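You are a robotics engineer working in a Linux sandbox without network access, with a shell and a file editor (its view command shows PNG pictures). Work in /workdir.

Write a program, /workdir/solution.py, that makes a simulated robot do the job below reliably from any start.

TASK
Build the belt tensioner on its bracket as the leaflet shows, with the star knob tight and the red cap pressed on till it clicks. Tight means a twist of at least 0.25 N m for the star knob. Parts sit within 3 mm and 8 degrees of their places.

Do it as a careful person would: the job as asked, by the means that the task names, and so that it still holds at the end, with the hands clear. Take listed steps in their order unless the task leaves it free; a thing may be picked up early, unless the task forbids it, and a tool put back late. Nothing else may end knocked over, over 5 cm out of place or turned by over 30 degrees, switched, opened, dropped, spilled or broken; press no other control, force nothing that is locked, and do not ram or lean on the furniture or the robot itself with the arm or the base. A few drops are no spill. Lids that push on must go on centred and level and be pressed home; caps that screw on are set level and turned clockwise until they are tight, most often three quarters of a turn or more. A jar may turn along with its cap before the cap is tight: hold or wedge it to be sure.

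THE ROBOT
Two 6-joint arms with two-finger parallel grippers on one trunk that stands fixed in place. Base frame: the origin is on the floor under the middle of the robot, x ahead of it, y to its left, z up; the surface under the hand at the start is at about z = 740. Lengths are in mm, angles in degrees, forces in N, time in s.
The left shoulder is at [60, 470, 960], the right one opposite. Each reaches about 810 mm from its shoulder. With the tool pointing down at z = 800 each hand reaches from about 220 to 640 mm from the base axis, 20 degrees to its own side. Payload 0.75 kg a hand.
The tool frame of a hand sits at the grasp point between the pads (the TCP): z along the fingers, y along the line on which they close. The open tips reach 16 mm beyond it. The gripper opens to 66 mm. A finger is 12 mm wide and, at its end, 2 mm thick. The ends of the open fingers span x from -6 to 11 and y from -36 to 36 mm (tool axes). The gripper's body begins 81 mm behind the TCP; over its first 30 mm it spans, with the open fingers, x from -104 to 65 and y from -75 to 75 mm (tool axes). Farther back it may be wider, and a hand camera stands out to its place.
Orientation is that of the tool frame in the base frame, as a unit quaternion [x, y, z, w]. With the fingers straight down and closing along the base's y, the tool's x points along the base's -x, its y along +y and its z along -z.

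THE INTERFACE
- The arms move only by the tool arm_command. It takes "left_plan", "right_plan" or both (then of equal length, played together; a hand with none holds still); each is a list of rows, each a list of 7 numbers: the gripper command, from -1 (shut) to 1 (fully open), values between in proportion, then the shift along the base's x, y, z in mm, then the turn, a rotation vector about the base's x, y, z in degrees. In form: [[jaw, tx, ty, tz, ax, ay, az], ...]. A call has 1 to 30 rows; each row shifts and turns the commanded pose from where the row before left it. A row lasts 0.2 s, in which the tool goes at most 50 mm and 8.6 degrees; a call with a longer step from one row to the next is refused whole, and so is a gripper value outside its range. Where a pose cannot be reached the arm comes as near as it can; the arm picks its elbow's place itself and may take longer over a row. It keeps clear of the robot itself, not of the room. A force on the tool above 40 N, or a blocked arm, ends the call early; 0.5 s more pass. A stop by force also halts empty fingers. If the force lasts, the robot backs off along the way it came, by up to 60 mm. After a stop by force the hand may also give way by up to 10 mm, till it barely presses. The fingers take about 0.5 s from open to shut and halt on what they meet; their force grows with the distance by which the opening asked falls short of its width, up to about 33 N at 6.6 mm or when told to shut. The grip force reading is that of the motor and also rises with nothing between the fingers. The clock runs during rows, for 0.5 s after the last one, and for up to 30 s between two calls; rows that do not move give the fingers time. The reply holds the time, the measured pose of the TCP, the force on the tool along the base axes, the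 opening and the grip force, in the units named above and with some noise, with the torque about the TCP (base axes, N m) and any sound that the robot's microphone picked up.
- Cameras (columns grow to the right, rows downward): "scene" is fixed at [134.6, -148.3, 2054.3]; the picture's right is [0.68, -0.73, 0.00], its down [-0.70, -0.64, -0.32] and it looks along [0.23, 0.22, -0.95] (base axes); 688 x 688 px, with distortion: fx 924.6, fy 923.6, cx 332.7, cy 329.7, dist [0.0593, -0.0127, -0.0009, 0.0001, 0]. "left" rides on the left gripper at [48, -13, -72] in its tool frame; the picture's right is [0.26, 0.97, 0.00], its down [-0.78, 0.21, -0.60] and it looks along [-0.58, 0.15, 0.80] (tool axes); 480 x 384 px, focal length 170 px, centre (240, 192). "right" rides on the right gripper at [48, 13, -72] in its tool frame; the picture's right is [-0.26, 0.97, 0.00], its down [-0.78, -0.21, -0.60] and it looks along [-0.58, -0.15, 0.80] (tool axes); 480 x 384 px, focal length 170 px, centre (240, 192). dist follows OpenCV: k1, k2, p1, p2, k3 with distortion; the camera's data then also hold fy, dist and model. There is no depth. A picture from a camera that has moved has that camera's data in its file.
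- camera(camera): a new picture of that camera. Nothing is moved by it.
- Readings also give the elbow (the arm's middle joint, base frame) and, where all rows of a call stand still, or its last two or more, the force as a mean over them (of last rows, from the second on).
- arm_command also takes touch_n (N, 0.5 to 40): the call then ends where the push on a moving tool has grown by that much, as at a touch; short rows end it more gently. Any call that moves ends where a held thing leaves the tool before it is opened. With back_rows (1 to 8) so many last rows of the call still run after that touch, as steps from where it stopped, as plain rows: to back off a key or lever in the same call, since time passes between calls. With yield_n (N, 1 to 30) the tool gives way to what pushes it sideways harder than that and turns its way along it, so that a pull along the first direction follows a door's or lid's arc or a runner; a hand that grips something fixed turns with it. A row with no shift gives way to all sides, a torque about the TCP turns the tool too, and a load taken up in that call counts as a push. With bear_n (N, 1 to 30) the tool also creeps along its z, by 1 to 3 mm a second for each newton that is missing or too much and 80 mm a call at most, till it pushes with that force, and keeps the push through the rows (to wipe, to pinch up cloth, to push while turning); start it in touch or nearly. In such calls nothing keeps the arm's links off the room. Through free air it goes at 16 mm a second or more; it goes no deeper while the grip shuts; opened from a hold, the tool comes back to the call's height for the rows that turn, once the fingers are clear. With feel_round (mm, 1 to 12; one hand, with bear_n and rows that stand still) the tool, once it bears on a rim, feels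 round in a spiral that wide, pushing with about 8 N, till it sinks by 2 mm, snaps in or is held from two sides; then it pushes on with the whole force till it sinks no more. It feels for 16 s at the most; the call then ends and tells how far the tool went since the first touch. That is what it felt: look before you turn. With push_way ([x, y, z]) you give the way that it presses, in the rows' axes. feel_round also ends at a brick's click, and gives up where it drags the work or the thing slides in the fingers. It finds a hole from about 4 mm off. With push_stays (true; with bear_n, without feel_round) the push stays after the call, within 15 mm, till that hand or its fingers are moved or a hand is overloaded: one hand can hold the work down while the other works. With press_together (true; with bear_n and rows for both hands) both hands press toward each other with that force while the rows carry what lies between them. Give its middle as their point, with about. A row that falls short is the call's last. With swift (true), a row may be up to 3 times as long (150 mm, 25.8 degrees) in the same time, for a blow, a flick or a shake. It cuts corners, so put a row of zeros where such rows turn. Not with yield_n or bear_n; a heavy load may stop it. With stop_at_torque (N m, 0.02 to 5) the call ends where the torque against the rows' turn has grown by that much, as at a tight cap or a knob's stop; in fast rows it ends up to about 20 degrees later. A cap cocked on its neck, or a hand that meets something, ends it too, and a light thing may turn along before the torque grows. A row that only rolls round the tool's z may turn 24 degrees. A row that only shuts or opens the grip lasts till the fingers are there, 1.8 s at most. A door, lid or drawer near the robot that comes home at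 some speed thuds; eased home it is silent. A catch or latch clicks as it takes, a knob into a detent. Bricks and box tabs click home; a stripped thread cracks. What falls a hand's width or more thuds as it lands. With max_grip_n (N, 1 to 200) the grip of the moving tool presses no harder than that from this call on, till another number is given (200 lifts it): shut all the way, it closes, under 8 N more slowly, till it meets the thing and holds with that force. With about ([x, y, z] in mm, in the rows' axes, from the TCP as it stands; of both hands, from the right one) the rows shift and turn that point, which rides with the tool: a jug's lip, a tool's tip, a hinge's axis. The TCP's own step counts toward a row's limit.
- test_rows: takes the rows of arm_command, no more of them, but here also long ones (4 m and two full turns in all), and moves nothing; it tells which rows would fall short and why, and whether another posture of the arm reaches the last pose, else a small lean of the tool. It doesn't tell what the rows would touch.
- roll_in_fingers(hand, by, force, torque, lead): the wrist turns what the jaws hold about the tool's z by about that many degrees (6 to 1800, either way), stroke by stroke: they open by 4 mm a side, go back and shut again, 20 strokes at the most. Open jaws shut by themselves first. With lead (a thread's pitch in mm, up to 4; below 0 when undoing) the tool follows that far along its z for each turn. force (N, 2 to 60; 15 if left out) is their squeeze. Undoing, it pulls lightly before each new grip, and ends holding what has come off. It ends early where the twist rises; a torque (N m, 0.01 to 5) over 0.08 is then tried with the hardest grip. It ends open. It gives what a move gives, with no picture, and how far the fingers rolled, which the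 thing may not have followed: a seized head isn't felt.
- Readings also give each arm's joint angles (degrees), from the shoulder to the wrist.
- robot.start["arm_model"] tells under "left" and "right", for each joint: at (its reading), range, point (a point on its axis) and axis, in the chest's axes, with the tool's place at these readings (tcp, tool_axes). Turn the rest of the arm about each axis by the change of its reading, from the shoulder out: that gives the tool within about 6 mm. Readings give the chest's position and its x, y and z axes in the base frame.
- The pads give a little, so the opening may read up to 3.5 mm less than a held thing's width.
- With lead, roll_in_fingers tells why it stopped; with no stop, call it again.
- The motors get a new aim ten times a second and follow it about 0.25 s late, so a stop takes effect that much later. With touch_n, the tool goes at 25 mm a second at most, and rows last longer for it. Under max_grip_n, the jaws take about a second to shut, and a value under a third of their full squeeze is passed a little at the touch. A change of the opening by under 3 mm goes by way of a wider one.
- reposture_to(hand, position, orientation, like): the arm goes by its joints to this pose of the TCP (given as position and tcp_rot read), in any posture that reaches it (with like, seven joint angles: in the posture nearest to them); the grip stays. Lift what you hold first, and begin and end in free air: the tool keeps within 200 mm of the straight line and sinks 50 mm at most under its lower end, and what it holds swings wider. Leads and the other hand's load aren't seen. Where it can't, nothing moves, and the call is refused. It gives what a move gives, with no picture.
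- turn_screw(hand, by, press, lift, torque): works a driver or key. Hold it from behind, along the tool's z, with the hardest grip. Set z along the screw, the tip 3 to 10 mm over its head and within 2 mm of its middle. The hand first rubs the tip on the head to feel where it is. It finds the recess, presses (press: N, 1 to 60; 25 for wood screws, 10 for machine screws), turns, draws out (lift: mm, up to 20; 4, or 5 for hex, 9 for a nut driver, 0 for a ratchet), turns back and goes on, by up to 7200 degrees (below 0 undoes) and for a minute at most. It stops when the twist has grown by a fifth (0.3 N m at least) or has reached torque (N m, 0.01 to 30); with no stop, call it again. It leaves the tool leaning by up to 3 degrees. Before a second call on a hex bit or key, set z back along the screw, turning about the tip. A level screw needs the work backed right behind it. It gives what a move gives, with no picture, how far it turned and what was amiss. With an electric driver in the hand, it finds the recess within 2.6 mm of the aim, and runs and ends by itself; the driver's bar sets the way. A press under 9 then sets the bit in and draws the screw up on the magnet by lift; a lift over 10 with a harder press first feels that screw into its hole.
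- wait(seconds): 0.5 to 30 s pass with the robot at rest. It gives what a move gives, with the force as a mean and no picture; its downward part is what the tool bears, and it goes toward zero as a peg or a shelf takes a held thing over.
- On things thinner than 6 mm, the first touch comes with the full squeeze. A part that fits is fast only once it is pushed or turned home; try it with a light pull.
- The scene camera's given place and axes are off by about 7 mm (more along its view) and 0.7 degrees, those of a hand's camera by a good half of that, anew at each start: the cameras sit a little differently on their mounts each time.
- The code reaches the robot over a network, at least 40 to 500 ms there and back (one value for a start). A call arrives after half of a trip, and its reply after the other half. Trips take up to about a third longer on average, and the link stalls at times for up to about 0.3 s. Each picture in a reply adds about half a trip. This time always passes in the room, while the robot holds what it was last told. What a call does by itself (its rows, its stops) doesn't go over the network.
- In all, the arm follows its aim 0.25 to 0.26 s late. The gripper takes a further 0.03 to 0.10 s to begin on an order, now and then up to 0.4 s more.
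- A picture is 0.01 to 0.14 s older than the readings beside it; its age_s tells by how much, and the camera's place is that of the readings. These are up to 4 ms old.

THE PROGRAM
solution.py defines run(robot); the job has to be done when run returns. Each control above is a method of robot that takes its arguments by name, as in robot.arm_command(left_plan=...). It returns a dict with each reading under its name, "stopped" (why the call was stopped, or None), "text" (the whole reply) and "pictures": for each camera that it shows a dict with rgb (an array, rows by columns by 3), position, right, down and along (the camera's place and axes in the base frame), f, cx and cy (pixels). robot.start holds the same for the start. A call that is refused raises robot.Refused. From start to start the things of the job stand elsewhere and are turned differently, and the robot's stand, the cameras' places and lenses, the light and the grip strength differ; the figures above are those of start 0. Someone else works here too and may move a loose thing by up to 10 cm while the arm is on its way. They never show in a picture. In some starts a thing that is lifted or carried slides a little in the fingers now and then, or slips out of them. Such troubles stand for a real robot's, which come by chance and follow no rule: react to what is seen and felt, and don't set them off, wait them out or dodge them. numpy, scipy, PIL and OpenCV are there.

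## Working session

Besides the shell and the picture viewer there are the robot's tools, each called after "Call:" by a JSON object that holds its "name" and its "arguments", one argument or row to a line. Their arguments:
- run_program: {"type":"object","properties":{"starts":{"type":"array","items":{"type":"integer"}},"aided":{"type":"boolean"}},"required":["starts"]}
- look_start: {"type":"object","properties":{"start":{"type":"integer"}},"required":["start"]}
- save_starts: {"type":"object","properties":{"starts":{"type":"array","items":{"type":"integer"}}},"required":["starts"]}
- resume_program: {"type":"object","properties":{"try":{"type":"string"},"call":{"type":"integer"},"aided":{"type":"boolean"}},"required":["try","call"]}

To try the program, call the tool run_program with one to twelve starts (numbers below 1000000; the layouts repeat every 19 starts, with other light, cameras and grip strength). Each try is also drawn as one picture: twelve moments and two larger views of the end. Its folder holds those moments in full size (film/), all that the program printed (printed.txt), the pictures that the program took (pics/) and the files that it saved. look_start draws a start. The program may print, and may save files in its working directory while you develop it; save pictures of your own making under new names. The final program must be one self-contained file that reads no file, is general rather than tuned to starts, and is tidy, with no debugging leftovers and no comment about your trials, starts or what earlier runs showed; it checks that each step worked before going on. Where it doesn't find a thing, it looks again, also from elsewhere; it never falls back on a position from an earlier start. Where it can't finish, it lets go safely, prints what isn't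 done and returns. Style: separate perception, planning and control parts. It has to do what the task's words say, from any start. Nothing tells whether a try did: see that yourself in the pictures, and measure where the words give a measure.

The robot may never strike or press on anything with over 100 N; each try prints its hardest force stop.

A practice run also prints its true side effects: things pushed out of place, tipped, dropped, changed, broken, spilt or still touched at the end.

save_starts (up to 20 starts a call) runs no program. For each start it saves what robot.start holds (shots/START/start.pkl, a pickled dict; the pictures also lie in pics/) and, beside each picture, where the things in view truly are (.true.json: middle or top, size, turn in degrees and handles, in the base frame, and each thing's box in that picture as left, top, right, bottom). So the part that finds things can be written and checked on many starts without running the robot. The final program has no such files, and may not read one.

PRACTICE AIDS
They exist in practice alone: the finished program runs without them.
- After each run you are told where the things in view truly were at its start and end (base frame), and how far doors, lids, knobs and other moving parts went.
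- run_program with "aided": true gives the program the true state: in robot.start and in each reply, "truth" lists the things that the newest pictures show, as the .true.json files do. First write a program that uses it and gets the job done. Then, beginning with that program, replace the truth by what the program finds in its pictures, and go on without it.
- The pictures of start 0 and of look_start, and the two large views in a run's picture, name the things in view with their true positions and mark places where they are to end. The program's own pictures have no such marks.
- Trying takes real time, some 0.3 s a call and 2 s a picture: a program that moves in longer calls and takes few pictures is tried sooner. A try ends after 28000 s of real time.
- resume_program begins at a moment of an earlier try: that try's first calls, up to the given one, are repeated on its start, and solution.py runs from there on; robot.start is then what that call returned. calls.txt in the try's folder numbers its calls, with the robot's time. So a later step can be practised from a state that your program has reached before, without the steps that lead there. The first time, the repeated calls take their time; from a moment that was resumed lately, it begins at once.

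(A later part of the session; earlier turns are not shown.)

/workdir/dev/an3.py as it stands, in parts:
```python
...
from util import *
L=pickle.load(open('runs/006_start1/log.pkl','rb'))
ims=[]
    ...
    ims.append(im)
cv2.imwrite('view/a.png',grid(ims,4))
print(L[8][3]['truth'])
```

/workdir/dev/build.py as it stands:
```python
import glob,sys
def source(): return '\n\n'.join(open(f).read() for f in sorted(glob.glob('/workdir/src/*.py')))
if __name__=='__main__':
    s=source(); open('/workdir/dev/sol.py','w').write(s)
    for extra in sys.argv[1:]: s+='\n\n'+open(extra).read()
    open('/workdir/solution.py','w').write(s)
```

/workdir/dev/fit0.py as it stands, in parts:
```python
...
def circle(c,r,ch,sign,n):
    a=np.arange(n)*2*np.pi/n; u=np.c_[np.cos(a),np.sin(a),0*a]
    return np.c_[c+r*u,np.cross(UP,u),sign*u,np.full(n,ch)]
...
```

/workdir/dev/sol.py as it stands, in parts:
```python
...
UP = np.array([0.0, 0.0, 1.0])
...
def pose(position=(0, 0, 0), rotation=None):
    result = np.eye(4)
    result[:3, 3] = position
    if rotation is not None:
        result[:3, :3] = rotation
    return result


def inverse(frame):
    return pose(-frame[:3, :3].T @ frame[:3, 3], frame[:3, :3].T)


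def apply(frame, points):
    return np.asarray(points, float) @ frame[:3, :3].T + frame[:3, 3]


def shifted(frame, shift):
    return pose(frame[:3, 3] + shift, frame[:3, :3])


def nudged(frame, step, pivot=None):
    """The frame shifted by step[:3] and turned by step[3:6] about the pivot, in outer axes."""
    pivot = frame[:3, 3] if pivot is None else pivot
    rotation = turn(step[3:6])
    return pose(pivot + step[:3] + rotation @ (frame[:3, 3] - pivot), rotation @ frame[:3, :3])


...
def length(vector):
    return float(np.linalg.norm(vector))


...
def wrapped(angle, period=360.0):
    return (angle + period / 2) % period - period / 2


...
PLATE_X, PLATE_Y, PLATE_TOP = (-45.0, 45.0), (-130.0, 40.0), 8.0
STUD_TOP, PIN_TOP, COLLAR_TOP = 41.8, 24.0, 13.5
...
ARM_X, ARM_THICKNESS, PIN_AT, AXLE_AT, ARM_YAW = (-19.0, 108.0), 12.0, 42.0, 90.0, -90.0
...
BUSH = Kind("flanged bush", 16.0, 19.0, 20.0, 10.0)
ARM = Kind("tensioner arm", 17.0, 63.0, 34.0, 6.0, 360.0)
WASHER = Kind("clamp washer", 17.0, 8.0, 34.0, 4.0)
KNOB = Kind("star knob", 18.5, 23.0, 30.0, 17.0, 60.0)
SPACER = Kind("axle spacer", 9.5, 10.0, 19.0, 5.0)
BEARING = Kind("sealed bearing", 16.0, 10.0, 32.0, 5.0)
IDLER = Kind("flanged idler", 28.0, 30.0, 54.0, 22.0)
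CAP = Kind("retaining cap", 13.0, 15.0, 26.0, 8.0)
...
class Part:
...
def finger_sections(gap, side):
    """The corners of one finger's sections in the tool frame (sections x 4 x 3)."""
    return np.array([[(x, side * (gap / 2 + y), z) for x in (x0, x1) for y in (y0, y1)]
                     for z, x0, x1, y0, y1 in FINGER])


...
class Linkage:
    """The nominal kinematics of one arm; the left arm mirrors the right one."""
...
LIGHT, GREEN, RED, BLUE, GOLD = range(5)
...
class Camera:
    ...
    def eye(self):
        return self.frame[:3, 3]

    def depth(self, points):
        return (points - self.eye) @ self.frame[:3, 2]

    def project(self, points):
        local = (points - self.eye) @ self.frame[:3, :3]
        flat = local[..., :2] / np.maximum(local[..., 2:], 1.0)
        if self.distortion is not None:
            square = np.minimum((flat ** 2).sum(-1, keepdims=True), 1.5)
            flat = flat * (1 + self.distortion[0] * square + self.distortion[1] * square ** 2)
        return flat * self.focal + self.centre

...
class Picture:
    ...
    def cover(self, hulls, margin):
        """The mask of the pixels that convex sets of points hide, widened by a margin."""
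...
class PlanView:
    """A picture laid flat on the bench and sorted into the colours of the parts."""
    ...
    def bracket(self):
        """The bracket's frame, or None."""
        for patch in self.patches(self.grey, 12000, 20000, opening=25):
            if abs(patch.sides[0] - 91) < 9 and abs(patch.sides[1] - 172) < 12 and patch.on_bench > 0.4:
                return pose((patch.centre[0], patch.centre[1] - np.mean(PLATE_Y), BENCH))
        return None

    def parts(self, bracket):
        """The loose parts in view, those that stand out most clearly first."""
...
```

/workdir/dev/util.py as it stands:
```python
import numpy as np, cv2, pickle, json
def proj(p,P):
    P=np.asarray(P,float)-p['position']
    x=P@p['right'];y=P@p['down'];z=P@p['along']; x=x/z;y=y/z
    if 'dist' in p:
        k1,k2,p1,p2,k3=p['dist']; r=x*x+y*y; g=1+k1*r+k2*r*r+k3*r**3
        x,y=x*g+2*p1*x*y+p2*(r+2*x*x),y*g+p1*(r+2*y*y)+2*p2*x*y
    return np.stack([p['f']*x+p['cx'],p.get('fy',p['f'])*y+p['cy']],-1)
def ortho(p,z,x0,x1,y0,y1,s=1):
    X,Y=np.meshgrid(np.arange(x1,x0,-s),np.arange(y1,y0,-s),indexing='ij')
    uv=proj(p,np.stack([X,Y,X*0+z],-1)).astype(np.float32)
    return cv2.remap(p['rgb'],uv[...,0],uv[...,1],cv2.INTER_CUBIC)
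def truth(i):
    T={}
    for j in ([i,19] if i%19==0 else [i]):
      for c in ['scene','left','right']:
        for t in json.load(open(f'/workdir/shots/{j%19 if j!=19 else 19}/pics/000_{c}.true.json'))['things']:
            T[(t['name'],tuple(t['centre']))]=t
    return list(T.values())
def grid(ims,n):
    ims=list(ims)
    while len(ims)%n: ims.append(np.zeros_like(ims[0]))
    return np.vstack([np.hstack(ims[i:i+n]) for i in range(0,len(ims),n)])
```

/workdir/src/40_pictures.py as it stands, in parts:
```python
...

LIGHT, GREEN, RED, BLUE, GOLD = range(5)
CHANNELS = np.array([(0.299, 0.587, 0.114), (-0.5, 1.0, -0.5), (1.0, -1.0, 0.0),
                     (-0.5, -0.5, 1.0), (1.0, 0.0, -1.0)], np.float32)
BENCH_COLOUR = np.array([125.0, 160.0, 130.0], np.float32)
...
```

```bash
cd /workdir && python3 dev/an2.py; python3 -c "
import pickle
o=pickle.load(open('shots/0/start.pkl','rb')); print({k:v for k,v in o.items() if k not in('pictures','text','truth')}); print({k:v for k,v in o['pictures']['left'].items() if k!='rgb'})"
```

```text
007_start9 left off [-0.48  1.37 11.53  0.40 -0.06  0.34] deg/Nm [ 0.00  0.57 -0.02 -0.21  0.25  5.64] sag [ 1.83  0.35  0.08]
    rms [ 0.19  0.39  0.30  0.18  0.32  0.25] lag lo [-0.22  0.73 -0.15 -0.21 -0.46 -0.48] hi [ 0.27  2.73  0.69  0.22  0.52  0.44]
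    tau lo [-0.55 -1.23 -1.80 -0.16 -1.23 -0.06] hi [ 0.40  1.85  1.75  0.09  1.16  0.04]
007_start2 left off [ 3.61 -2.68 14.11  0.60  0.74  0.29] deg/Nm [ 0.01  0.45  0.10  0.33  0.28  3.42] sag [ 1.60  1.35  0.58]
    rms [ 0.14  0.37  0.23  0.19  0.29  0.26] lag lo [-0.19  0.53  0.73 -0.28 -0.25 -0.44] hi [ 0.21  2.44  1.50  0.24  0.62  0.45]
    tau lo [-0.48 -1.52 -1.70 -0.15 -1.37 -0.07] hi [ 0.45  1.92  1.82  0.09  0.89  0.06]
006_start1 left off [ 1.76 -0.04  7.61  0.09 -0.03  0.05] deg/Nm [ 0.07  0.55  0.33 -1.01 -0.05  0.88] sag [ 0.96  1.02 -0.35]
    rms [ 0.11  0.57  0.23  0.33  0.35  0.37] lag lo [-0.13 -0.12 -0.02 -0.51 -0.64 -0.55] hi [ 0.20  1.80  1.51  0.54  0.33  0.51]
    tau lo [-0.42 -1.33 -1.86 -0.08 -1.35 -0.07] hi [ 0.39  1.59  2.03  0.06  1.13  0.07]
006_start1 right off [ 2.04  1.14 10.01 -0.33 -0.31 -0.16] deg/Nm [ 0.15  0.38  0.33  0.13 -0.06  0.07] sag [ 0.73  0.81  0.65]
    rms [ 0.18  0.62  0.21  0.30  0.42  0.29] lag lo [-0.18 -0.12  0.01 -0.50 -0.37 -0.42] hi [ 0.30  1.63  1.42  0.34  0.82  0.41]
    tau lo [-0.24 -1.09 -1.80 -0.10 -1.34 -0.04] hi [ 0.45  1.43  2.22  0.12  1.39  0.05]
004_start0 left off [ 0.08  1.10  7.83  0.88 -0.41 -0.16] deg/Nm [ 0.06  0.39  0.19  1.02 -0.04 -0.10] sag [ 1.65  0.31  0.44]
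    rms [ 0.14  0.57  0.36  0.34  0.36  0.39] lag lo [-0.07  0.31 -0.29 -0.63 -0.48 -0.49] hi [ 0.35  2.20  0.93  0.30  0.55  0.57]
    tau lo [-0.53 -0.61 -1.65 -0.11 -1.18 -0.06] hi [ 0.45  1.33  1.93  0.11  1.12  0.05]
004_start9 left off [-0.63 -0.42  7.89  1.08 -0.20 -0.03] deg/Nm [ 0.19  0.07  0.09  0.27  0.01 -1.75] sag [ 2.03 -0.10  2.03]
    rms [ 0.15  0.57  0.43  0.18  0.36  0.32] lag lo [-0.18  0.72 -0.74 -0.29  0.29 -0.39] hi [-0.03  2.67  0.50  0.19  1.21  0.37]
    tau lo [-0.52 -0.63 -2.22 -0.20 -1.80 -0.04] hi [ 0.23  1.37  2.21  0.13  1.74  0.01]
004_start9 right off [ 0.89 -0.24  7.69 -0.80 -0.63 -0.06] deg/Nm [-0.02 -0.21  0.10  0.22  0.09  0.23] sag [ 1.21  0.99 -0.45]
    rms [ 0.13  0.54  0.61  0.24  0.33  0.29] lag lo [-0.16 -0.10  0.15 -0.46 -0.65 -0.36] hi [ 0.21  1.98  1.69  0.23  0.24  0.35]
    tau lo [-0.44 -1.04 -2.13 -0.16 -1.63 -0.05] hi [ 0.57  1.04  2.67  0.13  2.05  0.06]
{'stopped': None, 'time_s': 0.0, 'left_position': [309.4, 170.2, 1086.8], 'left_tcp_rot': [0.001, 1.0, 0.004, -0.004], 'left_force': [0.6, 0.2, 0.3], 'left_moment': [0.04, 0.01, -0.01], 'left_finger_gap': 65.9, 'left_gripper_force': 0.2, 'left_joint angles': [50.2, 6.8, 0.0, 76.4, 0.1, 97.5, 50.1], 'left_elbow': [119.5, 396.4, 1252.6], 'right_position': [339.0, -95.7, 1018.5], 'right_tcp_rot': [-0.003, 1.0, -0.007, -0.005], 'right_force': [-0.2, -0.3, 0.4], 'right_moment': [0.0, 0.01, -0.02], 'right_finger_gap': 66.2, 'right_gripper_force': 0.0, 'right_joint angles': [53.3, 22.7, 0.0, 66.5, 0.0, 91.8, 53.0], 'right_elbow': [162.8, -334.5, 1210.8], 'chest position': [0.1, -0.1, 959.9], 'chest axes': [[1.0, -0.0002, 0.0], [0.0002, 1.0, 0.0], [0.0, 0.0, 1.0]], 'arm_model': {'left': {'at': [50.19, 6.78, 0.0, 76.42, 0.1, 97.54, 50.06], 'range': [[-175.0, 175.0], [-104.0, 70.0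], [0.0, 0.0], [2.0, 178.0], [-175.0, 175.0], [-105.0, 126.0], [-175.0, 175.0]], 'point': [[60.0, 470.0, -48.0], [60.0, 470.0, 0.0], [60.0, 470.0, 0.0], [120.5, 397.4, 290.9], [247.7, 244.8, 314.5], [311.2, 168.5, 326.4], [310.2, 169.4, 221.7]], 'axis': [[0.0, 0.0, -1.0], [0.7682, 0.6402, 0.0], [0.0, 0.0, 0.0], [0.7682, 0.6402, 0.0], [-0.6357, 0.7628, -0.1184], [0.7683, 0.64, -0.0018], [0.0096, -0.0088, 0.9999]], 'slides': [False, False, False, False, False, False, False], 'tcp': [309.4, 170.3, 126.7], 'tool_axes': [[-1.0, 0.0017, 0.0088], [0.0018, 1.0, 0.0087], [-0.0088, 0.0088, -0.9999]]}, 'right': {'at': [53.3, 22.66, 0.0, 66.54, 0.0, 91.82, 52.96], 'range': [[-175.0, 175.0], [-104.0, 70.0], [0.0, 0.0], [2.0, 178.0], [-175.0, 175.0], [-105.0, 126.0], [-175.0, 175.0]], 'point': [[60.0, -470.0, -48.1], [60.0, -470.0, 0.0], [60.0, -470.0, 0.0], [161.9, -333.3, 253.9], [281.4, -172.9, 256.7], [341.2, -92.8, 258.1], [340.1, -94.2, 153.4]], 'axis': [[0.0, 0.0, 1.0], [-0.8018, 0.5976, 0.0], [0.0, 0.0, 0.0], [-0.8018, 0.5976, 0.0], [0.5976, 0.8017, 0.014], [-0.8018, 0.5976, 0.0001], [-0.0106, -0.0142, -0.9998]], 'slides': [False, False, False, False, False, False, False], 'tcp': [339.1, -95.6, 58.4], 'tool_axes': [[-0.9999, -0.0051, 0.0099], [-0.0052, 0.9999, -0.0141], [-0.0099, -0.0142, -0.9999]]}}}
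{'position': array([ 260.9,  157.3, 1159.7]), 'right': array([-0.254 ,  0.9671,  0.0102]), 'down': array([0.7806, 0.1987, 0.5925]), 'along': array([ 0.5711,  0.1584, -0.8055]), 'f': 169.8, 'cx': 240.0, 'cy': 192.0, 'age_s': 0.028}
```

```bash
cd /workdir && cat > src/45_edges.py <<'EOF'
# =====================================================================================
# Perception: measuring things by their edges
#
# An edge sample is a row of ten numbers: a point, the way the edge runs, the way its
# colour channel rises across it, and that channel.
# =====================================================================================

EDGE_NOISE = 0.5  # pixels, for one sample
FAINTEST_EDGE = np.array([7.0, 2.5, 5.0, 5.0, 5.0])  # grey levels per pixel, by channel


def line_edge(start, end, rising, channel, count):
    start, span = np.array(start, float), np.subtract(end, start)
    shares = (np.arange(count)[:, None] + 0.5) / count
    return np.c_[start + span * shares, np.tile(np.r_[span / length(span), rising, channel], (count, 1))]


def ring_edge(centre, radius, rising, channel, count, lobes=0.0):
    """A level ring, perhaps with six lobes; rising is +1 where the channel rises outward."""
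    angles = np.linspace(0.0, 2 * math.pi, count, endpoint=False)[:, None]
    spokes = np.hstack([np.cos(angles), np.sin(angles), 0 * angles])
    radii = radius + lobes * np.cos(6 * angles)
    along = np.cross(UP, spokes) - spokes * 6 * lobes * np.sin(6 * angles) / radii
    return np.c_[centre + radii * spokes, along, rising * np.cross(along, UP), np.full(count, channel)]


def facing(edges, eye):
    """Which samples of an anticlockwise upper rim have their wall turned toward the eye."""
    return ((eye - edges[:, :3]) * np.cross(edges[:, 3:6], UP)).sum(1) > 0


def outline(rim, bottom, eye):
    """The silhouette of an upright prism, given its upper rim."""
    edges = rim.copy()
    edges[facing(rim, eye), 2] = bottom
    return edges


def beside_post(edges, eye, x, y, radius, top):
    """The samples that an upright post does not hide."""
    start, sight = edges[:, :2] - (x, y), eye - edges[:, :3]
    nearest = -(start * sight[:, :2]).sum(1) / ((sight[:, :2] ** 2).sum(1) + 1e-9)
    share = np.clip(nearest, 0.0, np.maximum(0.0, (top - edges[:, 2]) / sight[:, 2]))
    return edges[np.linalg.norm(start + share[:, None] * sight[:, :2], axis=1) > radius + 1.0]


def box_rim(xs, ys, z, rising, channel, step=4.0, margin=1.5):
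    corners = np.array([(xs[0], ys[0], z), (xs[1], ys[0], z), (xs[1], ys[1], z), (xs[0], ys[1], z)])
    sides = []
    for start, end in zip(corners, np.roll(corners, -1, axis=0)):
        along = (end - start) / length(end - start)
        sides.append(line_edge(start + margin * along, end - margin * along, rising * np.cross(along, UP),
                               channel, max(4, round(length(end - start) / step))))
    return np.vstack(sides)


def bracket_edges(eye):
    plate = box_rim(PLATE_X, PLATE_Y, 6.6, 1, GREEN, margin=5.0)
    label = box_rim((-40.7, -29.35), (-77.2, -12.85), 8.2, -1, LIGHT, step=3.2)
    bolts = [ring_edge((x, y, 10.9), 4.76, -1, LIGHT, 18) for x in (-34.05, 34.05) for y in (-119.05, 29.05)]
    collar = ring_edge((0.0, -PIN_AT, COLLAR_TOP), 6.8, -1, LIGHT, 24)
    stud = ring_edge((0.0, 0.0, STUD_TOP), 2.9, -1, LIGHT, 12)
    return np.vstack([plate[~facing(plate, eye)], label, collar, stud] + bolts)


D = dict(b_r=16.0, b_f=5.5, b_s=10.0, b_h=6.3, b_z=19.0, b_t=9.5,
         a_x0=-19.0, a_x1=108.0, a_y=17.0, a_t=12.0, a_h=10.4, a_p=42.0, a_pr=2.9, a_a=90.0, a_z=63.0, a_ar=4.5,
         w_r=17.0, w_z=8.0, w_h=4.4, k_r=16.3, k_l=2.2, k_z=23.0, k_b=13.0, k_h=4.0, s_r=9.5, s_z=10.0, s_h=6.4,
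         e_r=16.0, e_o=13.3, e_i=8.9, e_h=6.4, e_z=10.0, i_r=28.0, i_z=30.0, i_p=16.3, c_r=13.0, c_z=15.0)


def bush_edges(eye):
    flange = outline(ring_edge(D['b_f'] * UP, D['b_r'], -1, GOLD, 48), 0.0, eye)
    sleeve = ring_edge(D['b_z'] * UP, D['b_t'], -1, LIGHT, 36)
    return np.vstack([beside_post(flange, eye, 0.0, 0.0, D['b_s'], D['b_z']), sleeve[facing(sleeve, eye)],
                      ring_edge(D['b_z'] * UP, D['b_h'], 1, LIGHT, 28)])


def arm_edges(eye):
    bar = outline(box_rim((D['a_x0'], D['a_x1']), (-D['a_y'], D['a_y']), D['a_t'], -1, BLUE, step=2.5), 0.0, eye)
    holes = [ring_edge((0.0, 0.0, D['a_t']), D['a_h'], 1, BLUE, 28),
             ring_edge((D['a_p'], 0.0, D['a_t']), D['a_pr'], 1, BLUE, 10)]
    return np.vstack([beside_post(np.vstack([bar] + holes), eye, AXLE_AT, 0.0, 6.0, ARM.height),
                      ring_edge((D['a_a'], 0.0, D['a_z']), D['a_ar'], -1, LIGHT, 20)])


def washer_edges(eye):
    return np.vstack([ring_edge(D['w_z'] * UP, D['w_r'], -1, LIGHT, 48), ring_edge(D['w_z'] * UP, D['w_h'], 1, LIGHT, 24)])


def knob_edges(eye):
    return np.vstack([outline(ring_edge(D['k_z'] * UP, D['k_r'], 1, LIGHT, 72, lobes=D['k_l']), D['k_b'], eye),
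                      ring_edge(23.0 * UP, D['k_h'], 1, LIGHT, 18)])


def spacer_edges(eye):
    return np.vstack([outline(ring_edge(D['s_z'] * UP, D['s_r'], 1, LIGHT, 40), 0.0, eye),
                      ring_edge(D['s_z'] * UP, D['s_h'], 1, LIGHT, 24)])


def bearing_edges(eye):
    rings = ((D['e_r'], -1, LIGHT, 36), (D['e_o'], -1, RED, 36), (D['e_i'], 1, RED, 28), (D['e_h'], 1, LIGHT, 24))
    return np.vstack([ring_edge(D['e_z'] * UP, *ring) for ring in rings])


def idler_edges(eye):
    return np.vstack([ring_edge(D['i_z'] * UP, D['i_r'], -1, LIGHT, 64), ring_edge(D['i_z'] * UP, D['i_p'], 1, LIGHT, 48)])


def cap_edges(eye):
    return outline(ring_edge(D['c_z'] * UP, D['c_r'], -1, RED, 56), 0.0, eye)


EDGES_OF = {BUSH: bush_edges, ARM: arm_edges, WASHER: washer_edges, KNOB: knob_edges,
            SPACER: spacer_edges, BEARING: bearing_edges, IDLER: idler_edges, CAP: cap_edges}


class Trace:
    """Edge samples as a camera would show them."""

    def __init__(self, picture, camera, edges, hidden=None):
        pixels = camera.project(edges[:, :3])
        shown = (camera.depth(edges[:, :3]) > 10.0) & ((pixels > 4) & (pixels < picture.size - 5)).all(1)
        if hidden is not None:
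            columns, rows = pixels[shown].round().astype(int).T
            shown[shown] = ~hidden[rows, columns]
        self.picture, self.points, self.pixels = picture, edges[shown, :3], pixels[shown]
        self.channels = edges[shown, 9].astype(int)
        along, rising = (camera.project(self.points + 0.1 * edges[shown, first:first + 3]) - self.pixels
                         for first in (3, 6))
        self.along = along / (np.linalg.norm(along, axis=1, keepdims=True) + 1e-9)
        normals = self.along[:, ::-1] * (1, -1)
        self.normals = normals * np.sign((normals * rising).sum(1, keepdims=True))

    def search(self, reach):
        """How far along its normal the picture shows each sample, and whether it does."""
        steps = np.arange(-reach - 2, reach + 2.01, 0.5)
        profiles = np.zeros((len(self.pixels), len(steps)))
        for channel, aside in itertools.product(np.unique(self.channels), (-1, 0, 1)):
            chosen = self.channels == channel
            places = (self.pixels + aside * self.along)[chosen, None] + steps[:, None] * self.normals[chosen, None]
            profiles[chosen] += cv2.remap(self.picture.channels[channel], places.astype(np.float32), None,
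                                          cv2.INTER_CUBIC, borderMode=cv2.BORDER_REPLICATE) / 3
        slopes = (profiles[:, 4:] - profiles[:, :-4] + profiles[:, 3:-1] - profiles[:, 1:-3]) / 3
        before, middle, after, steps = slopes[:, :-2], slopes[:, 1:-1], slopes[:, 2:], steps[3:-3]
        merit = np.where((middle >= before) & (middle > after), middle * np.exp(-0.5 * (steps / reach) ** 2), 0)
        best = np.arange(len(merit)), merit.argmax(1)
        bend = np.minimum(before[best] - 2 * middle[best] + after[best], -1e-6)
        return (steps[best[1]] + 0.25 * (before[best] - after[best]) / bend,
                (merit[best] > 0) & (middle[best] > FAINTEST_EDGE[self.channels]))

    def best_shift(self, slopes, span):
        """The merit and the size of the shift within the span that matches the picture best."""
        merit = np.zeros((2 * span + 1, 2 * span + 1), np.float32)
        for (column, row), normal, channel in zip(self.pixels.round().astype(int), self.normals, self.channels):
            window = slopes[channel][row:row + 2 * span + 1, column:column + 2 * span + 1]
            merit += np.maximum(0.0, window @ normal) ** 2
        return merit.max(), np.array(np.unravel_index(merit.argmax(), merit.shape))[::-1] - span


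class EdgeFit:
    """Finds the unknowns at which a model's edges lie on those of a picture.

    model(eye) gives the edge samples; view(unknowns) gives the camera in the model's frame.
    Beforehand the unknowns are zero, with the given covariance.
    """

    def __init__(self, picture, hidden, model, view, covariance):
        self.picture, self.hidden, self.model, self.view = picture, hidden, model, view
        self.prior = self.covariance = covariance
        self.unknowns = np.zeros(len(covariance))
        self.shown = self.matched = 0

    @property
    def support(self):
        """The share of the samples in view that the picture bears out."""
        return self.matched / max(self.shown, 1)

    def _trace(self, unknowns, hidden):
        camera = self.view(unknowns)
        return Trace(self.picture, camera, self.model(camera.eye), hidden)

    def _jacobian(self, unknowns, points):
        here = self.view(unknowns).project(points)
        return np.dstack([(self.view(unknowns + step).project(points) - here) / 1e-3
                          for step in 1e-3 * np.eye(len(unknowns))])

    def sweep(self, span, trials=None):
        """Sets the unknowns roughly, by sliding each trial across the picture."""
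        trials = [self.unknowns] if trials is None else trials
        traces = [self._trace(trial, None) for trial in trials]
        slopes = {}
        for channel in set(np.concatenate([trace.channels for trace in traces])):
            slope = np.dstack(np.gradient(cv2.GaussianBlur(self.picture.channels[channel], (0, 0), 1.5))[::-1])
            slope /= np.linalg.norm(slope, axis=2, keepdims=True) + 0.8 * FAINTEST_EDGE[channel]
            slopes[channel] = np.pad(slope * ~self.hidden[..., None], ((span, span), (span, span), (0, 0)))
        shifts = [trace.best_shift(slopes, span) for trace in traces]
        best = int(np.argmax([merit for merit, _ in shifts]))
        if shifts[best][0] > 0:
            jacobian = self._jacobian(trials[best], traces[best].points).reshape(-1, len(self.unknowns))
            wanted = np.tile(shifts[best][1], len(traces[best].points))
            self.unknowns = trials[best] + np.linalg.solve(
                jacobian.T @ jacobian + np.linalg.inv(self.prior), jacobian.T @ wanted)
        return self

    def refine(self, reaches=(5, 3, 2, 2)):
        """Robust least squares on the edges found within ever smaller reaches."""
        count = len(self.unknowns)
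        information = np.eye(count + 1) / 0.15 ** 2  # the last unknown: how far glare moves all edges
        information[:count, :count] = np.linalg.inv(self.prior)
        for reach in reaches:
            trace = self._trace(self.unknowns, self.hidden)
            self.shown, self.matched = len(trace.points), 0
            if self.shown < 6:
                break
            offsets, found = trace.search(reach)
            offsets = offsets[found]
            jacobian = np.einsum("ij,ijk->ik", trace.normals, self._jacobian(self.unknowns, trace.points))
            jacobian = np.c_[jacobian[found], np.ones(len(offsets))]
            misses = offsets
            for _ in range(5):
                weighted = jacobian.T / (1 + (misses / (0.25 * reach)) ** 2) / EDGE_NOISE ** 2
                covariance = np.linalg.inv(weighted @ jacobian + information)
                step = covariance @ (weighted @ offsets - information[:, :count] @ self.unknowns)
                misses = offsets - jacobian @ step
            self.unknowns, self.covariance = self.unknowns + step[:count], covariance[:count, :count]
            self.matched = int((abs(misses) < 0.8).sum())
        return self
EOF
cat > src/50_calibration.py <<'EOF'
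# =====================================================================================
# Perception: where a hand and its camera really are
# =====================================================================================


def gravity_loads(joints):
    """How much of its greatest load by gravity each joint bears."""
    upper, fore, hand = np.sin(np.radians([joints[1] + 11.0, joints[1] + joints[2],
                                           joints[1] + joints[2] + joints[4]]))
    return np.array([0.0, 0.55 * upper + 0.35 * fore + 0.1 * hand, 0.8 * fore + 0.2 * hand, 0.0, hand, 0.0])


class Calibration:
    """The errors of one arm's readings and of its camera, learnt from pictures."""
    OFFSET, SAG, MOUNT, LENS, BASE, STRAY = (slice(0, 6), slice(6, 12), slice(12, 18), slice(18, 21),
                                             slice(21, 24), slice(24, 30))
    SPREAD = np.r_[[0.7, 0.7, 0.8, 3.0, 1.2, 3.0], [0.4] * 6, [3.5] * 3, [0.35] * 3, [1.5, 0.5, 0.5],
                   [20.0, 20.0, 1.0], [0.2] * 3, [0.07] * 3]

    def __init__(self, linkage, camera):
        self.linkage, self.lens = linkage, camera
        self.errors = np.zeros(len(self.SPREAD))
        self.covariance = np.diag(self.SPREAD ** 2)

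    def _bent(self, joints, errors):
        return joints + errors[self.OFFSET] + errors[self.SAG] * gravity_loads(joints)

    def tool(self, joints, errors=None):
        """The true pose of the tool at the given readings."""
        errors = self.errors if errors is None else errors
        tool = self.linkage.tool(self._bent(joints, errors))
        return nudged(shifted(tool, errors[self.BASE]), errors[self.STRAY])

    def joints(self, tool):
        """The readings at which the tool truly has the given pose, or None."""
        bent = self.linkage.joints(shifted(nudged(tool, -self.errors[self.STRAY]), -self.errors[self.BASE]))
        if bent is None:
            return None
        joints = bent - self.errors[self.OFFSET]
        return wrapped(joints - self.errors[self.SAG] * gravity_loads(joints))

    def camera(self, tool, errors=None):
        """The hand's camera, with the tool at the given pose."""
        errors = self.errors if errors is None else errors
        lens = errors[self.LENS]
        return Camera(tool @ nudged(self.linkage.mount, errors[self.MOUNT]),
                      self.lens.focal + lens[0], self.lens.centre + lens[1:])

    def _adopt(self, fit, support, matched):
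        if fit.support < support or fit.matched < matched:
            return False
        self.errors, self.covariance = self.errors + fit.unknowns, fit.covariance
        return True

    def learn_from_fingers(self, picture, gap):
        def model(eye):
            edges = []
            for side in (-1, 1):
                y = side * gap / 2
                edges.append(line_edge((8.03, y + side * 3.46, 13.0), (13.62, y + side * 14.91, -14.0),
                                       (1, 0, 0), LIGHT, 16))
                if side * (y - eye[1]) > 3.0:
                    edges.append(line_edge((-2.76, y + side * 0.19, 14.0), (-16.06, y + side * 3.76, -24.0),
                                           (0, -side, 0), LIGHT, 16))
                    edges.append(line_edge((-1.5, y + side * 0.07, 15.37), (5.5, y - side * 0.24, 15.37),
                                           (0, -side, 0), LIGHT, 6))
            return np.vstack(edges)

        fit = EdgeFit(picture, picture.cover([], 0), model,
                      lambda step: self.camera(np.eye(4), self.errors + step), self.covariance)
        return self._adopt(fit.sweep(16).refine((8, 5, 3, 2, 2)), 0.6, 30)

    def learn_from_bracket(self, picture, hidden, joints, bracket):
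        self.errors[self.STRAY] = 0.0
        self.covariance[self.STRAY] = self.covariance[:, self.STRAY] = 0.0
        self.covariance[self.STRAY, self.STRAY] = np.diag(self.SPREAD[self.STRAY] ** 2)

        def view(step):
            errors = self.errors + step
            return self.camera(inverse(bracket) @ self.tool(joints, errors), errors)

        fit = EdgeFit(picture, hidden, bracket_edges, view, self.covariance)
        if self.covariance[self.BASE, self.BASE].max() > 12.0 ** 2:
            shoulder, roll = np.eye(len(self.errors))[[1, 5]]
            fit.sweep(55, [a * shoulder + b * roll for a in (-1.2, 0, 1.2) for b in (-7, -3.5, 0, 3.5, 7)])
        else:
            fit.sweep(10)
        return self._adopt(fit.refine((7, 5, 3, 2, 2)), 0.6, 45)
EOF
cat > dev/dims.py <<'EOF'
import sys,time; sys.path.insert(0,'/workdir/dev')
import sol
from sol import *
from util import *
np.set_printoptions(linewidth=200,suppress=True,precision=2)
def draw(fit,z=4,half=50,centre=None):
    tr=fit._trace(fit.unknowns,fit.hidden); rgb=fit.picture.rgb.astype(np.uint8)
    im=cv2.resize(rgb[:,:,::-1],None,fx=z,fy=z,interpolation=cv2.INTER_CUBIC)
    cs,_=cv2.findContours(cv2.resize(fit.hidden.astype(np.uint8),None,fx=z,fy=z,interpolation=cv2.INTER_NEAREST),cv2.RETR_LIST,cv2.CHAIN_APPROX_NONE); cv2.drawContours(im,cs,-1,(0,160,160),1)
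    if len(tr.points):
        off,ok=tr.search(2)
        for p,o,k in zip(tr.pixels,off,ok): cv2.circle(im,tuple(int(v) for v in np.round((p+.5)*z-.5)),1,(255,0,255) if k and abs(o)<.8 else (0,0,255) if k else (0,0,0),-1)
    c=np.round((tr.pixels.mean(0) if len(tr.points) else np.array([240,192]) )if centre is None else centre).astype(int); c=np.clip(c,half,fit.picture.size-half)
    im=im[(c[1]-half)*z:(c[1]+half)*z,(c[0]-half)*z:(c[0]+half)*z].copy()
    cv2.putText(im,f'{fit.matched}/{fit.shown}',(3,14),0,.5,(0,0,255)); return im
def fingers(tool,gap):
    return [apply(tool,S[i:i+2].reshape(-1,3)) for s in(-1,1) for S in [finger_sections(gap,s)] for i in range(len(S)-1)]
if __name__=='__main__':
    L=pickle.load(open('runs/006_start1/log.pkl','rb')); h='left'
    v=PlanView(Picture(L[3][3]['pictures']['scene'])); B=v.bracket(); parts=v.parts(B)
    lk=Linkage((60,470,960)); pic=Picture(L[0][3]['pictures'][h]); cal=Calibration(lk,pic.camera)
    print(cal.learn_from_fingers(pic,66),cal.errors)
    def look(i):
        pic=Picture(L[i][3]['pictures'][h]); q=lk.joints(pic.camera.frame@inverse(lk.mount)); T=cal.tool(q); pic.camera=cal.camera(T); return pic,q,pic.cover(fingers(T,66),3)
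    for i in (47,49,18,20,52,42,24):
        pic,q,hid=look(i); t=time.time(); print(i,cal.learn_from_bracket(pic,hid,q,B),cal.errors,'%.2f'%(time.time()-t))
    print(np.sqrt(np.diag(cal.covariance)))
    ims=[]
    for kind,I,xy in((BUSH,(6,8,37,39),(392,263)),(BEARING,(12,14,42,44),(398,165)),(KNOB,(24,26,52,54),(552,307)),(ARM,(30,32,57,59),(573,404))):
        p=min([p for p in parts if p.kind is kind],key=lambda p:length(p.middle[:2]-xy))
        for i in I:
            pic,q,hid=look(i)
            view=lambda x:replace(pic.camera,frame=inverse(nudged(p.frame,x))@pic.camera.frame)
            f=EdgeFit(pic,hid,EDGES_OF[kind],view,np.diag(np.array([10,10,5,.2,.2,30 if kind.symmetry else .01])**2))
            f.sweep(30,[np.array([0,0,0,0,0,a]) for a in ((-15,0,15,30) if kind is KNOB else (0,))]).refine()
            F=nudged(p.frame,f.unknowns); print(kind.name,i,Part(kind,F).middle,f.unknowns[3:],np.sqrt(np.diag(f.covariance))[:3],f.matched,f.shown)
            ims.append(draw(f,4,50) if kind is not ARM else draw(f,2,100))
    cv2.imwrite('view/a.png',grid(ims,4))
EOF
python3 dev/build.py && python3 dev/dims.py
```

```text
True [ 0.    0.    0.    0.    0.    0.    0.    0.    0.    0.    0.    0.    1.92 -2.65 -7.22  0.09  0.01 -0.21 -0.99 -0.01  0.02  0.    0.    0.    0.    0.    0.    0.    0.    0.  ]
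47 True [ 0.02  0.3   0.43 -0.36  1.4  -0.41  0.    0.07  0.08  0.    0.06  0.    1.94 -2.68 -7.07  0.08 -0.05 -0.22 -1.17 -0.03  0.   11.38  2.38  0.05  0.    0.    0.    0.    0.   -0.  ] 0.32
49 True [ 0.06  0.03  0.57 -0.58  1.65 -0.24  0.   -0.05  0.29  0.    0.07  0.    2.18 -2.76 -7.72  0.07  0.02 -0.24 -0.02  0.04  0.09 13.58  1.21 -0.06  0.04 -0.05  0.07  0.   -0.   -0.01] 0.06
18 True [-0.45 -0.05  0.82 -0.29  1.82 -0.92  0.   -0.04  0.12  0.    0.32  0.    2.18 -2.73 -8.6   0.12  0.27 -0.21  0.78  0.02  0.13 12.9  -2.8   0.21 -0.1   0.1   0.03  0.01  0.01 -0.  ] 0.06
20 True [-0.36 -0.02  0.51 -0.4   1.79 -0.76  0.    0.2   0.19  0.    0.34  0.    2.18 -2.87 -8.56  0.07  0.26 -0.24  0.66 -0.03  0.07 12.09 -1.71  0.42 -0.06 -0.01 -0.16  0.02 -0.03  0.02] 0.06
52 True [ 0.12 -0.    0.45 -0.69  1.69 -0.05  0.    0.31  0.14  0.    0.52  0.    2.17 -2.97 -8.77  0.06  0.3  -0.23  0.8  -0.18  0.1  13.77  1.98  0.58  0.18 -0.12  0.05  0.   -0.04  0.04] 0.06
42 True [ 0.2   0.22  0.79 -0.66  1.8  -0.    0.   -0.21 -0.01  0.   -0.    0.    2.1  -3.   -8.63  0.02  0.3  -0.24  0.75 -0.14  0.16 14.62  2.34  0.42 -0.22 -0.02 -0.11 -0.    0.07  0.01] 0.06
24 False [ 0.2   0.22  0.79 -0.66  1.8  -0.    0.   -0.21 -0.01  0.   -0.    0.    2.1  -3.   -8.63  0.02  0.3  -0.24  0.75 -0.14  0.16 14.62  2.34  0.42  0.    0.    0.    0.    0.    0.  ] 0.05
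[0.1  0.28 0.31 0.09 0.2  0.17 0.4  0.25 0.31 0.4  0.26 0.4  0.16 0.19 0.41 0.06 0.08 0.08 0.34 0.23 0.31 0.8  0.99 0.85 0.2  0.2  0.2  0.07 0.07 0.07]
flanged bush 6 [400.59 265.77 734.14] [-0.04 -0.07 -0.  ] [0.44 0.21 0.56] 57 78
flanged bush 8 [399.01 266.44 735.03] [-0.05 -0.09 -0.  ] [0.24 0.12 0.44] 57 78
flanged bush 37 [395.1  267.58 734.79] [-0.04  0.04  0.  ] [0.27 0.13 1.37] 88 92
flanged bush 39 [394.51 268.05 736.31] [-0.02  0.1  -0.  ] [0.19 0.09 0.57] 76 81
sealed bearing 12 [403.67 169.05 736.83] [-0.03 -0.04  0.  ] [0.29 0.22 0.37] 108 124
sealed bearing 14 [403.17 169.77 737.9 ] [-0.02 -0.01  0.  ] [0.18 0.12 0.29] 105 124
sealed bearing 42 [402.57 169.69 735.05] [0. 0. 0.] [0.16 0.09 1.  ] 124 124
sealed bearing 44 [401.96 170.1  736.42] [0.   0.01 0.  ] [0.12 0.07 0.43] 124 124
star knob 24 [552.89 311.87 740.87] [ 0.    0.04 -0.43] [0.54 0.13 0.51] 54 90
star knob 26 [553.62 311.57 742.06] [ 0.02  0.14 -0.69] [0.28 0.09 0.44] 60 90
star knob 52 [558.41 311.9  750.39] [ 0.01 -0.03 -1.  ] [0.23 0.13 1.59] 85 90
star knob 54 [557.8  311.69 745.04] [ 0.01 -0.04 -0.95] [0.15 0.1  0.74] 83 90
tensioner arm 30 [574.97 406.29 737.7 ] [-0.02  0.11  0.55] [0.16 0.08 0.27] 162 181
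tensioner arm 32 [576.03 406.57 736.98] [-0.18 -0.01  0.56] [0.1  0.07 0.24] 159 175
tensioner arm 57 [575.07 406.34 738.75] [ 0.04 -0.05  0.59] [0.09 0.09 0.37] 170 184
tensioner arm 59 [574.93 406.38 737.89] [ 0.06 -0.02  0.64] [0.08 0.08 0.28] 168 175
```

View /workdir/view/a.png

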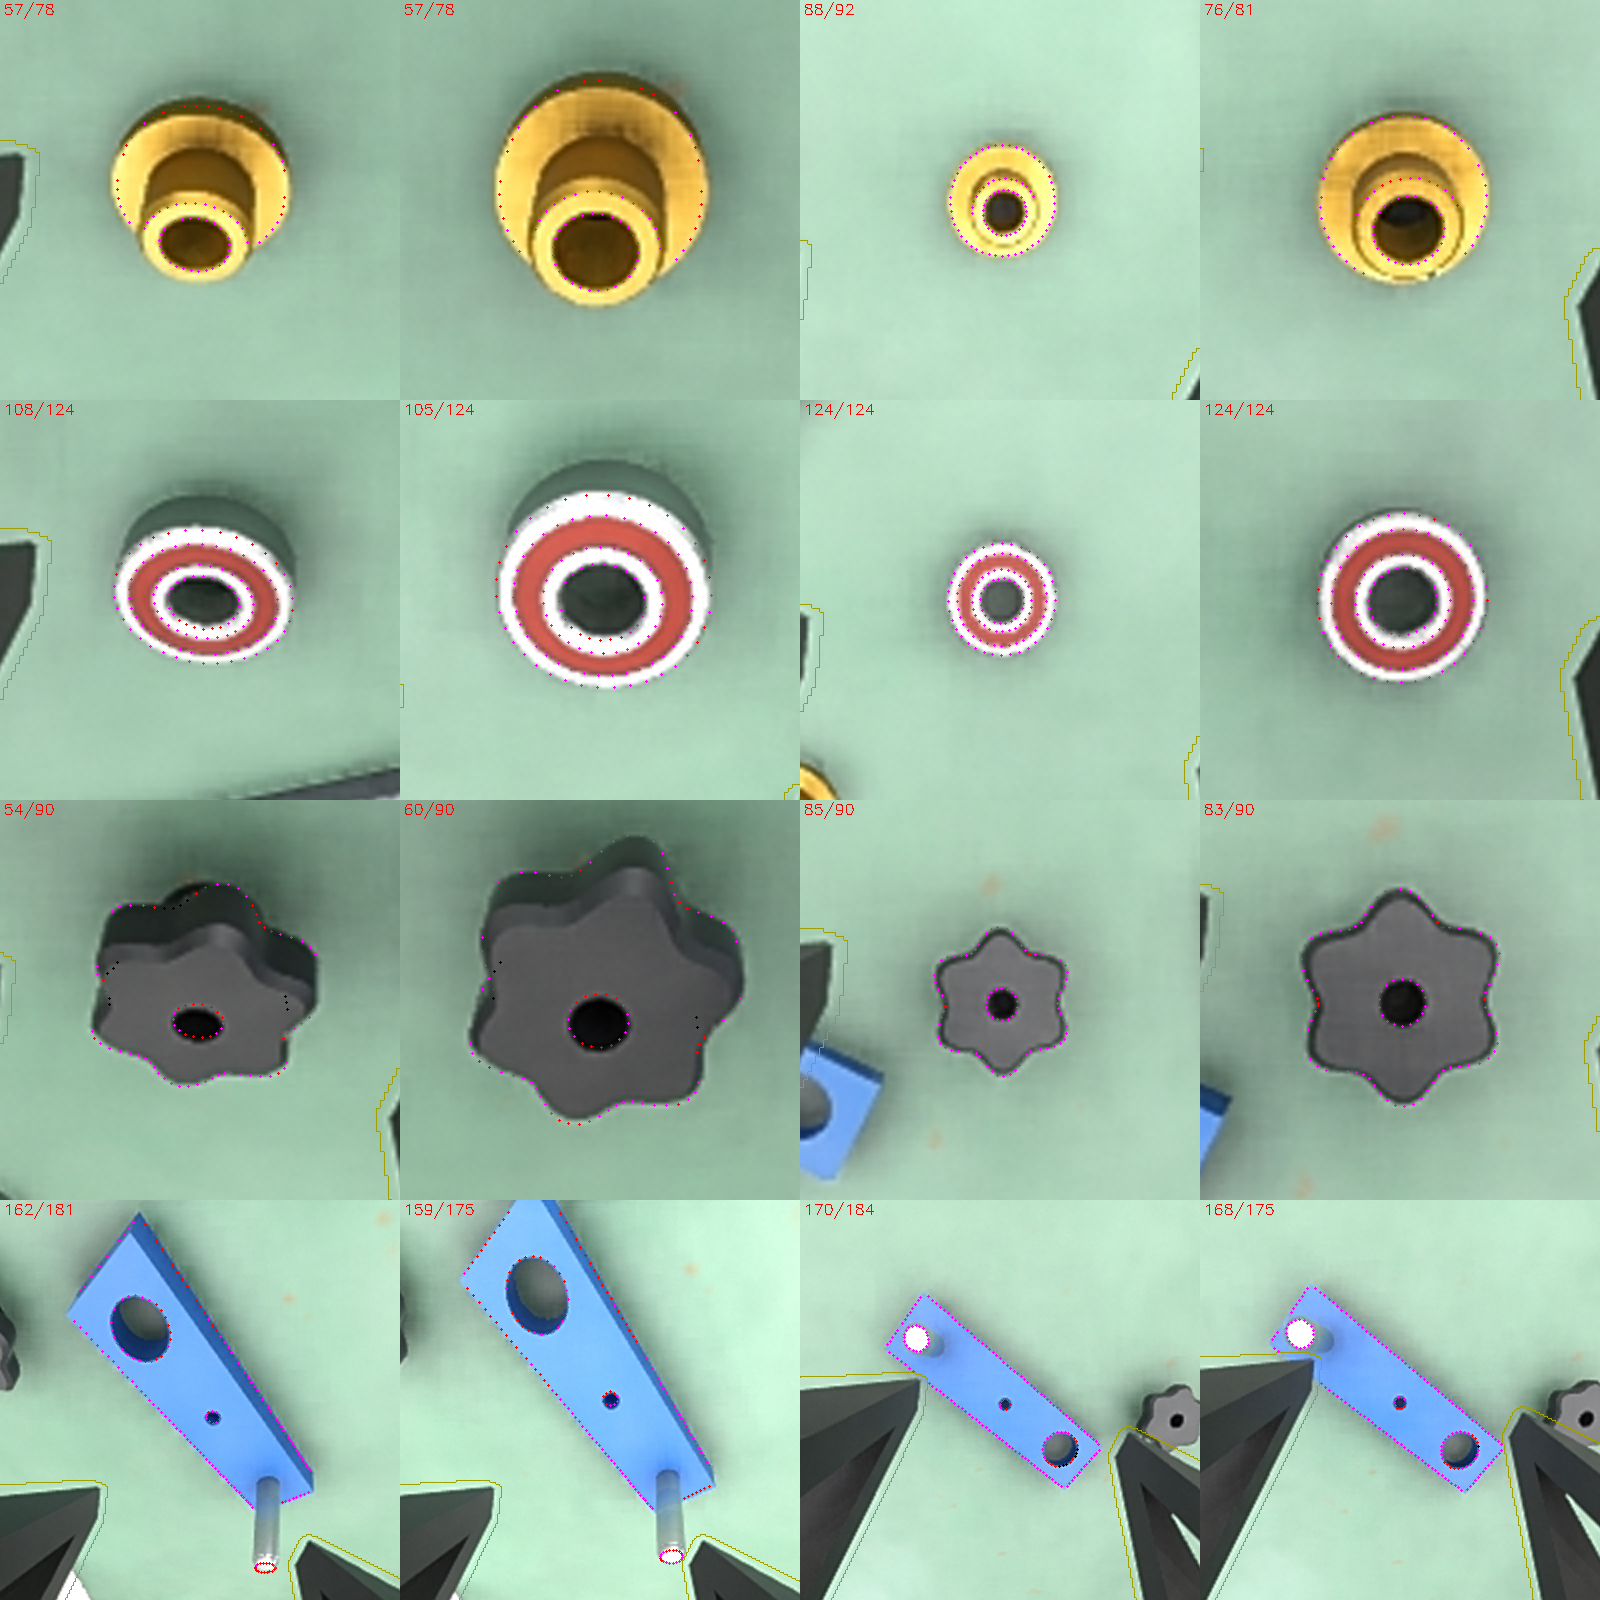

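```bash
cd /workdir && python3 - <<'EOF'
import re
s=open('src/40_pictures.py').read()
s=s.replace('''LIGHT, GREEN, RED, BLUE, GOLD = range(5)
CHANNELS = np.array([(0.299, 0.587, 0.114), (-0.5, 1.0, -0.5), (1.0, -1.0, 0.0),
                     (-0.5, -0.5, 1.0), (1.0, 0.0, -1.0)], np.float32)''','''LIGHT, GREEN, RED, BLUE, GOLD, WHITE = range(6)
CHANNELS = np.array([(0.299, 0.587, 0.114), (-0.5, 1.0, -0.5), (1.0, -1.0, 0.0),
                     (-1.0, 0.0, 0.9), (1.0, 0.0, -0.6), (1.0, 0.0, 0.0)], np.float32)''')
open('src/40_pictures.py','w').write(s)
s=open('src/45_edges.py').read()
s=s.replace("[7.0, 2.5, 5.0, 5.0, 5.0]","[7.0, 2.5, 5.0, 5.0, 5.0, 5.0]")
s=s.replace("flange = outline(ring_edge(D['b_f'] * UP, D['b_r'], -1, GOLD, 48), 0.0, eye)","flange = ring_edge(D['b_f'] * UP, D['b_r'], -1, GOLD, 48)")
s=s.replace("""    sleeve = ring_edge(D['b_z'] * UP, D['b_t'], -1, LIGHT, 36)
""","""    sleeve = ring_edge(D['b_z'] * UP, D['b_t'], -1, GOLD, 36)
""")
s=s.replace("""    rings = ((D['e_r'], -1, LIGHT, 36), (D['e_o'], -1, RED, 36), (D['e_i'], 1, RED, 28), (D['e_h'], 1, LIGHT, 24))
    return np.vstack([ring_edge(D['e_z'] * UP, *ring) for ring in rings])""","""    return np.vstack([ring_edge(10.0 * UP, D['e_r'], -1, WHITE, 36), ring_edge(D['e_z'] * UP, D['e_o'], -1, RED, 36),
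                      ring_edge(D['e_y'] * UP, D['e_i'], 1, RED, 28), ring_edge(10.0 * UP, D['e_h'], 1, LIGHT, 24)])""")
s=s.replace("e_z=10.0,","e_z=10.0, e_y=10.0,").replace("D['w_r'], -1, LIGHT","D['w_r'], -1, WHITE").replace("D['i_r'], -1, LIGHT","D['i_r'], -1, WHITE")
open('src/45_edges.py','w').write(s)
s=open('dev/dims.py').read()
s=s.replace("if __name__","""def fit_dims(kind,V,keys,group_sigma,view_sigma):
    # V: list of (group,pic,hid,frame)
    from scipy.optimize import least_squares
    G=sorted({v[0] for v in V}); base={g:[v[3] for v in V if v[0]==g][-1] for g in G}
    x=np.zeros(len(keys)+6*len(G)+7*len(V)); d0=np.array([sol.D[k] for k in keys])
    sig=np.r_[[3]*len(keys),list(group_sigma)*len(G),(list(view_sigma)+[.05])*len(V)]
    keep=sol.beside_post
    def cam(x,i):
        g,pic,hid,_=V[i]; o=len(keys); j=G.index(g)
        F=nudged(nudged(base[g],x[o+6*j:o+6*j+6]),x[o+6*len(G)+7*i:][:6]); return replace(pic.camera,frame=inverse(F)@pic.camera.frame)
    def setd(x): sol.D.update(zip(keys,d0+x[:len(keys)]))
    for reach in (7,5,3,2,2):
        M=[]; setd(x)
        for i,v in enumerate(V):
            c=cam(x,i); sol.beside_post=keep; E=EDGES_OF[kind](c.eye); tr=Trace(v[1],c,E,v[2]); off,ok=tr.search(reach)
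            sol.beside_post=lambda e,*a:e; A=EDGES_OF[kind](c.eye)[:,:3]; idx=np.array([abs(A-p).sum(1).argmin() for p in tr.points[ok]])
            M.append((c.eye,idx,(tr.pixels+off[:,None]*tr.normals)[ok],tr.normals[ok]))
        def res(x,i):
            eye,idx,t,n=M[i]; return ((cam(x,i).project(EDGES_OF[kind](eye)[idx,:3])-t)*n).sum(1)+x[len(keys)+6*len(G)+7*i+6]
        R=[];J=[]
        for i,v in enumerate(V):
            setd(x); r=res(x,i); Ji=np.zeros((len(r),len(x))); o=len(keys)
            for k in list(range(o))+[o+6*G.index(v[0])+a for a in range(6)]+[o+6*len(G)+7*i+a for a in range(7)]:
                y=x.copy(); y[k]+=1e-5; setd(y); Ji[:,k]=(res(y,i)-r)/1e-5
            R.append(r);J.append(Ji)
        r0=np.concatenate(R);J=np.vstack(J);r=r0
        for it in range(6):
            w=1/(1+(r/(.2*reach))**2)/.25; C=np.linalg.inv(J.T@(J*w[:,None])+np.diag(1/sig**2)); d=-C@(J.T@(w*r0)+x/sig**2); r=r0+J@d
        x=x+d
    setd(x); sol.beside_post=keep
    print(kind.name,' '.join(f'{k}={sol.D[k]:.2f}({np.sqrt(C[i,i]):.2f})' for i,k in enumerate(keys)),'med',np.median(abs(r)).round(3))
    print('  groups',[nudged(base[g],x[len(keys)+6*j:][:6])[:3,3] for j,g in enumerate(G)][:6])
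    return [V[i][1].camera.frame@inverse(cam(x,i).frame) for i in range(len(V))]
if __name__""")
s=s.replace("        for i in I:\n","        V=[]\n        for i in I:\n").replace("            ims.append(draw(f,4,50) if kind is not ARM else draw(f,2,100))\n","""            V.append((0,pic,hid,F))
        keys={BUSH:'b_r b_f b_h b_t',BEARING:'e_r e_o e_i e_h e_z e_y',KNOB:'k_r k_l k_z k_b k_h',ARM:'a_x0 a_x1 a_y a_t a_h a_p a_pr a_a a_z a_ar'}[kind].split()
        for v,F in zip(V,fit_dims(kind,V,keys,[10,10,10,.2,.2,5 if kind.symmetry else .01],[.2,.2,.2,.05,.05,.05])):
            f=EdgeFit(v[1],v[2],EDGES_OF[kind],lambda x:replace(v[1].camera,frame=inverse(nudged(F,x))@v[1].camera.frame),np.eye(6)*1e-4).refine()
            ims.append(draw(f,4,50) if kind is not ARM else draw(f,2,100))
""")
open('dev/dims.py','w').write(s)
EOF
python3 dev/build.py && python3 dev/dims.py | grep -A1 med
```

```text
flanged bush b_r=16.01(0.05) b_f=5.60(0.14) b_h=5.99(0.04) b_t=8.88(0.06) med 0.082
  groups [array([396.03, 267.57, 739.34])]
--
sealed bearing e_r=15.63(0.06) e_o=13.02(0.05) e_i=9.02(0.05) e_h=6.35(0.05) e_z=10.65(0.11) e_y=10.79(0.12) med 0.136
  groups [array([402.73, 169.86, 737.76])]
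--
star knob k_r=17.67(0.06) k_l=1.84(0.04) k_z=13.04(0.31) k_b=4.02(0.35) k_h=4.24(0.14) med 0.118
  groups [array([556.57, 311.35, 746.83])]
--
tensioner arm a_x0=-19.18(0.09) a_x1=108.28(0.22) a_y=17.28(0.05) a_t=12.47(0.30) a_h=9.64(0.05) a_p=42.20(0.15) a_pr=2.04(0.08) a_a=90.25(0.20) a_z=60.87(0.36) a_ar=4.50(0.06) med 0.078
  groups [array([545.32, 376.86, 737.87])]
```

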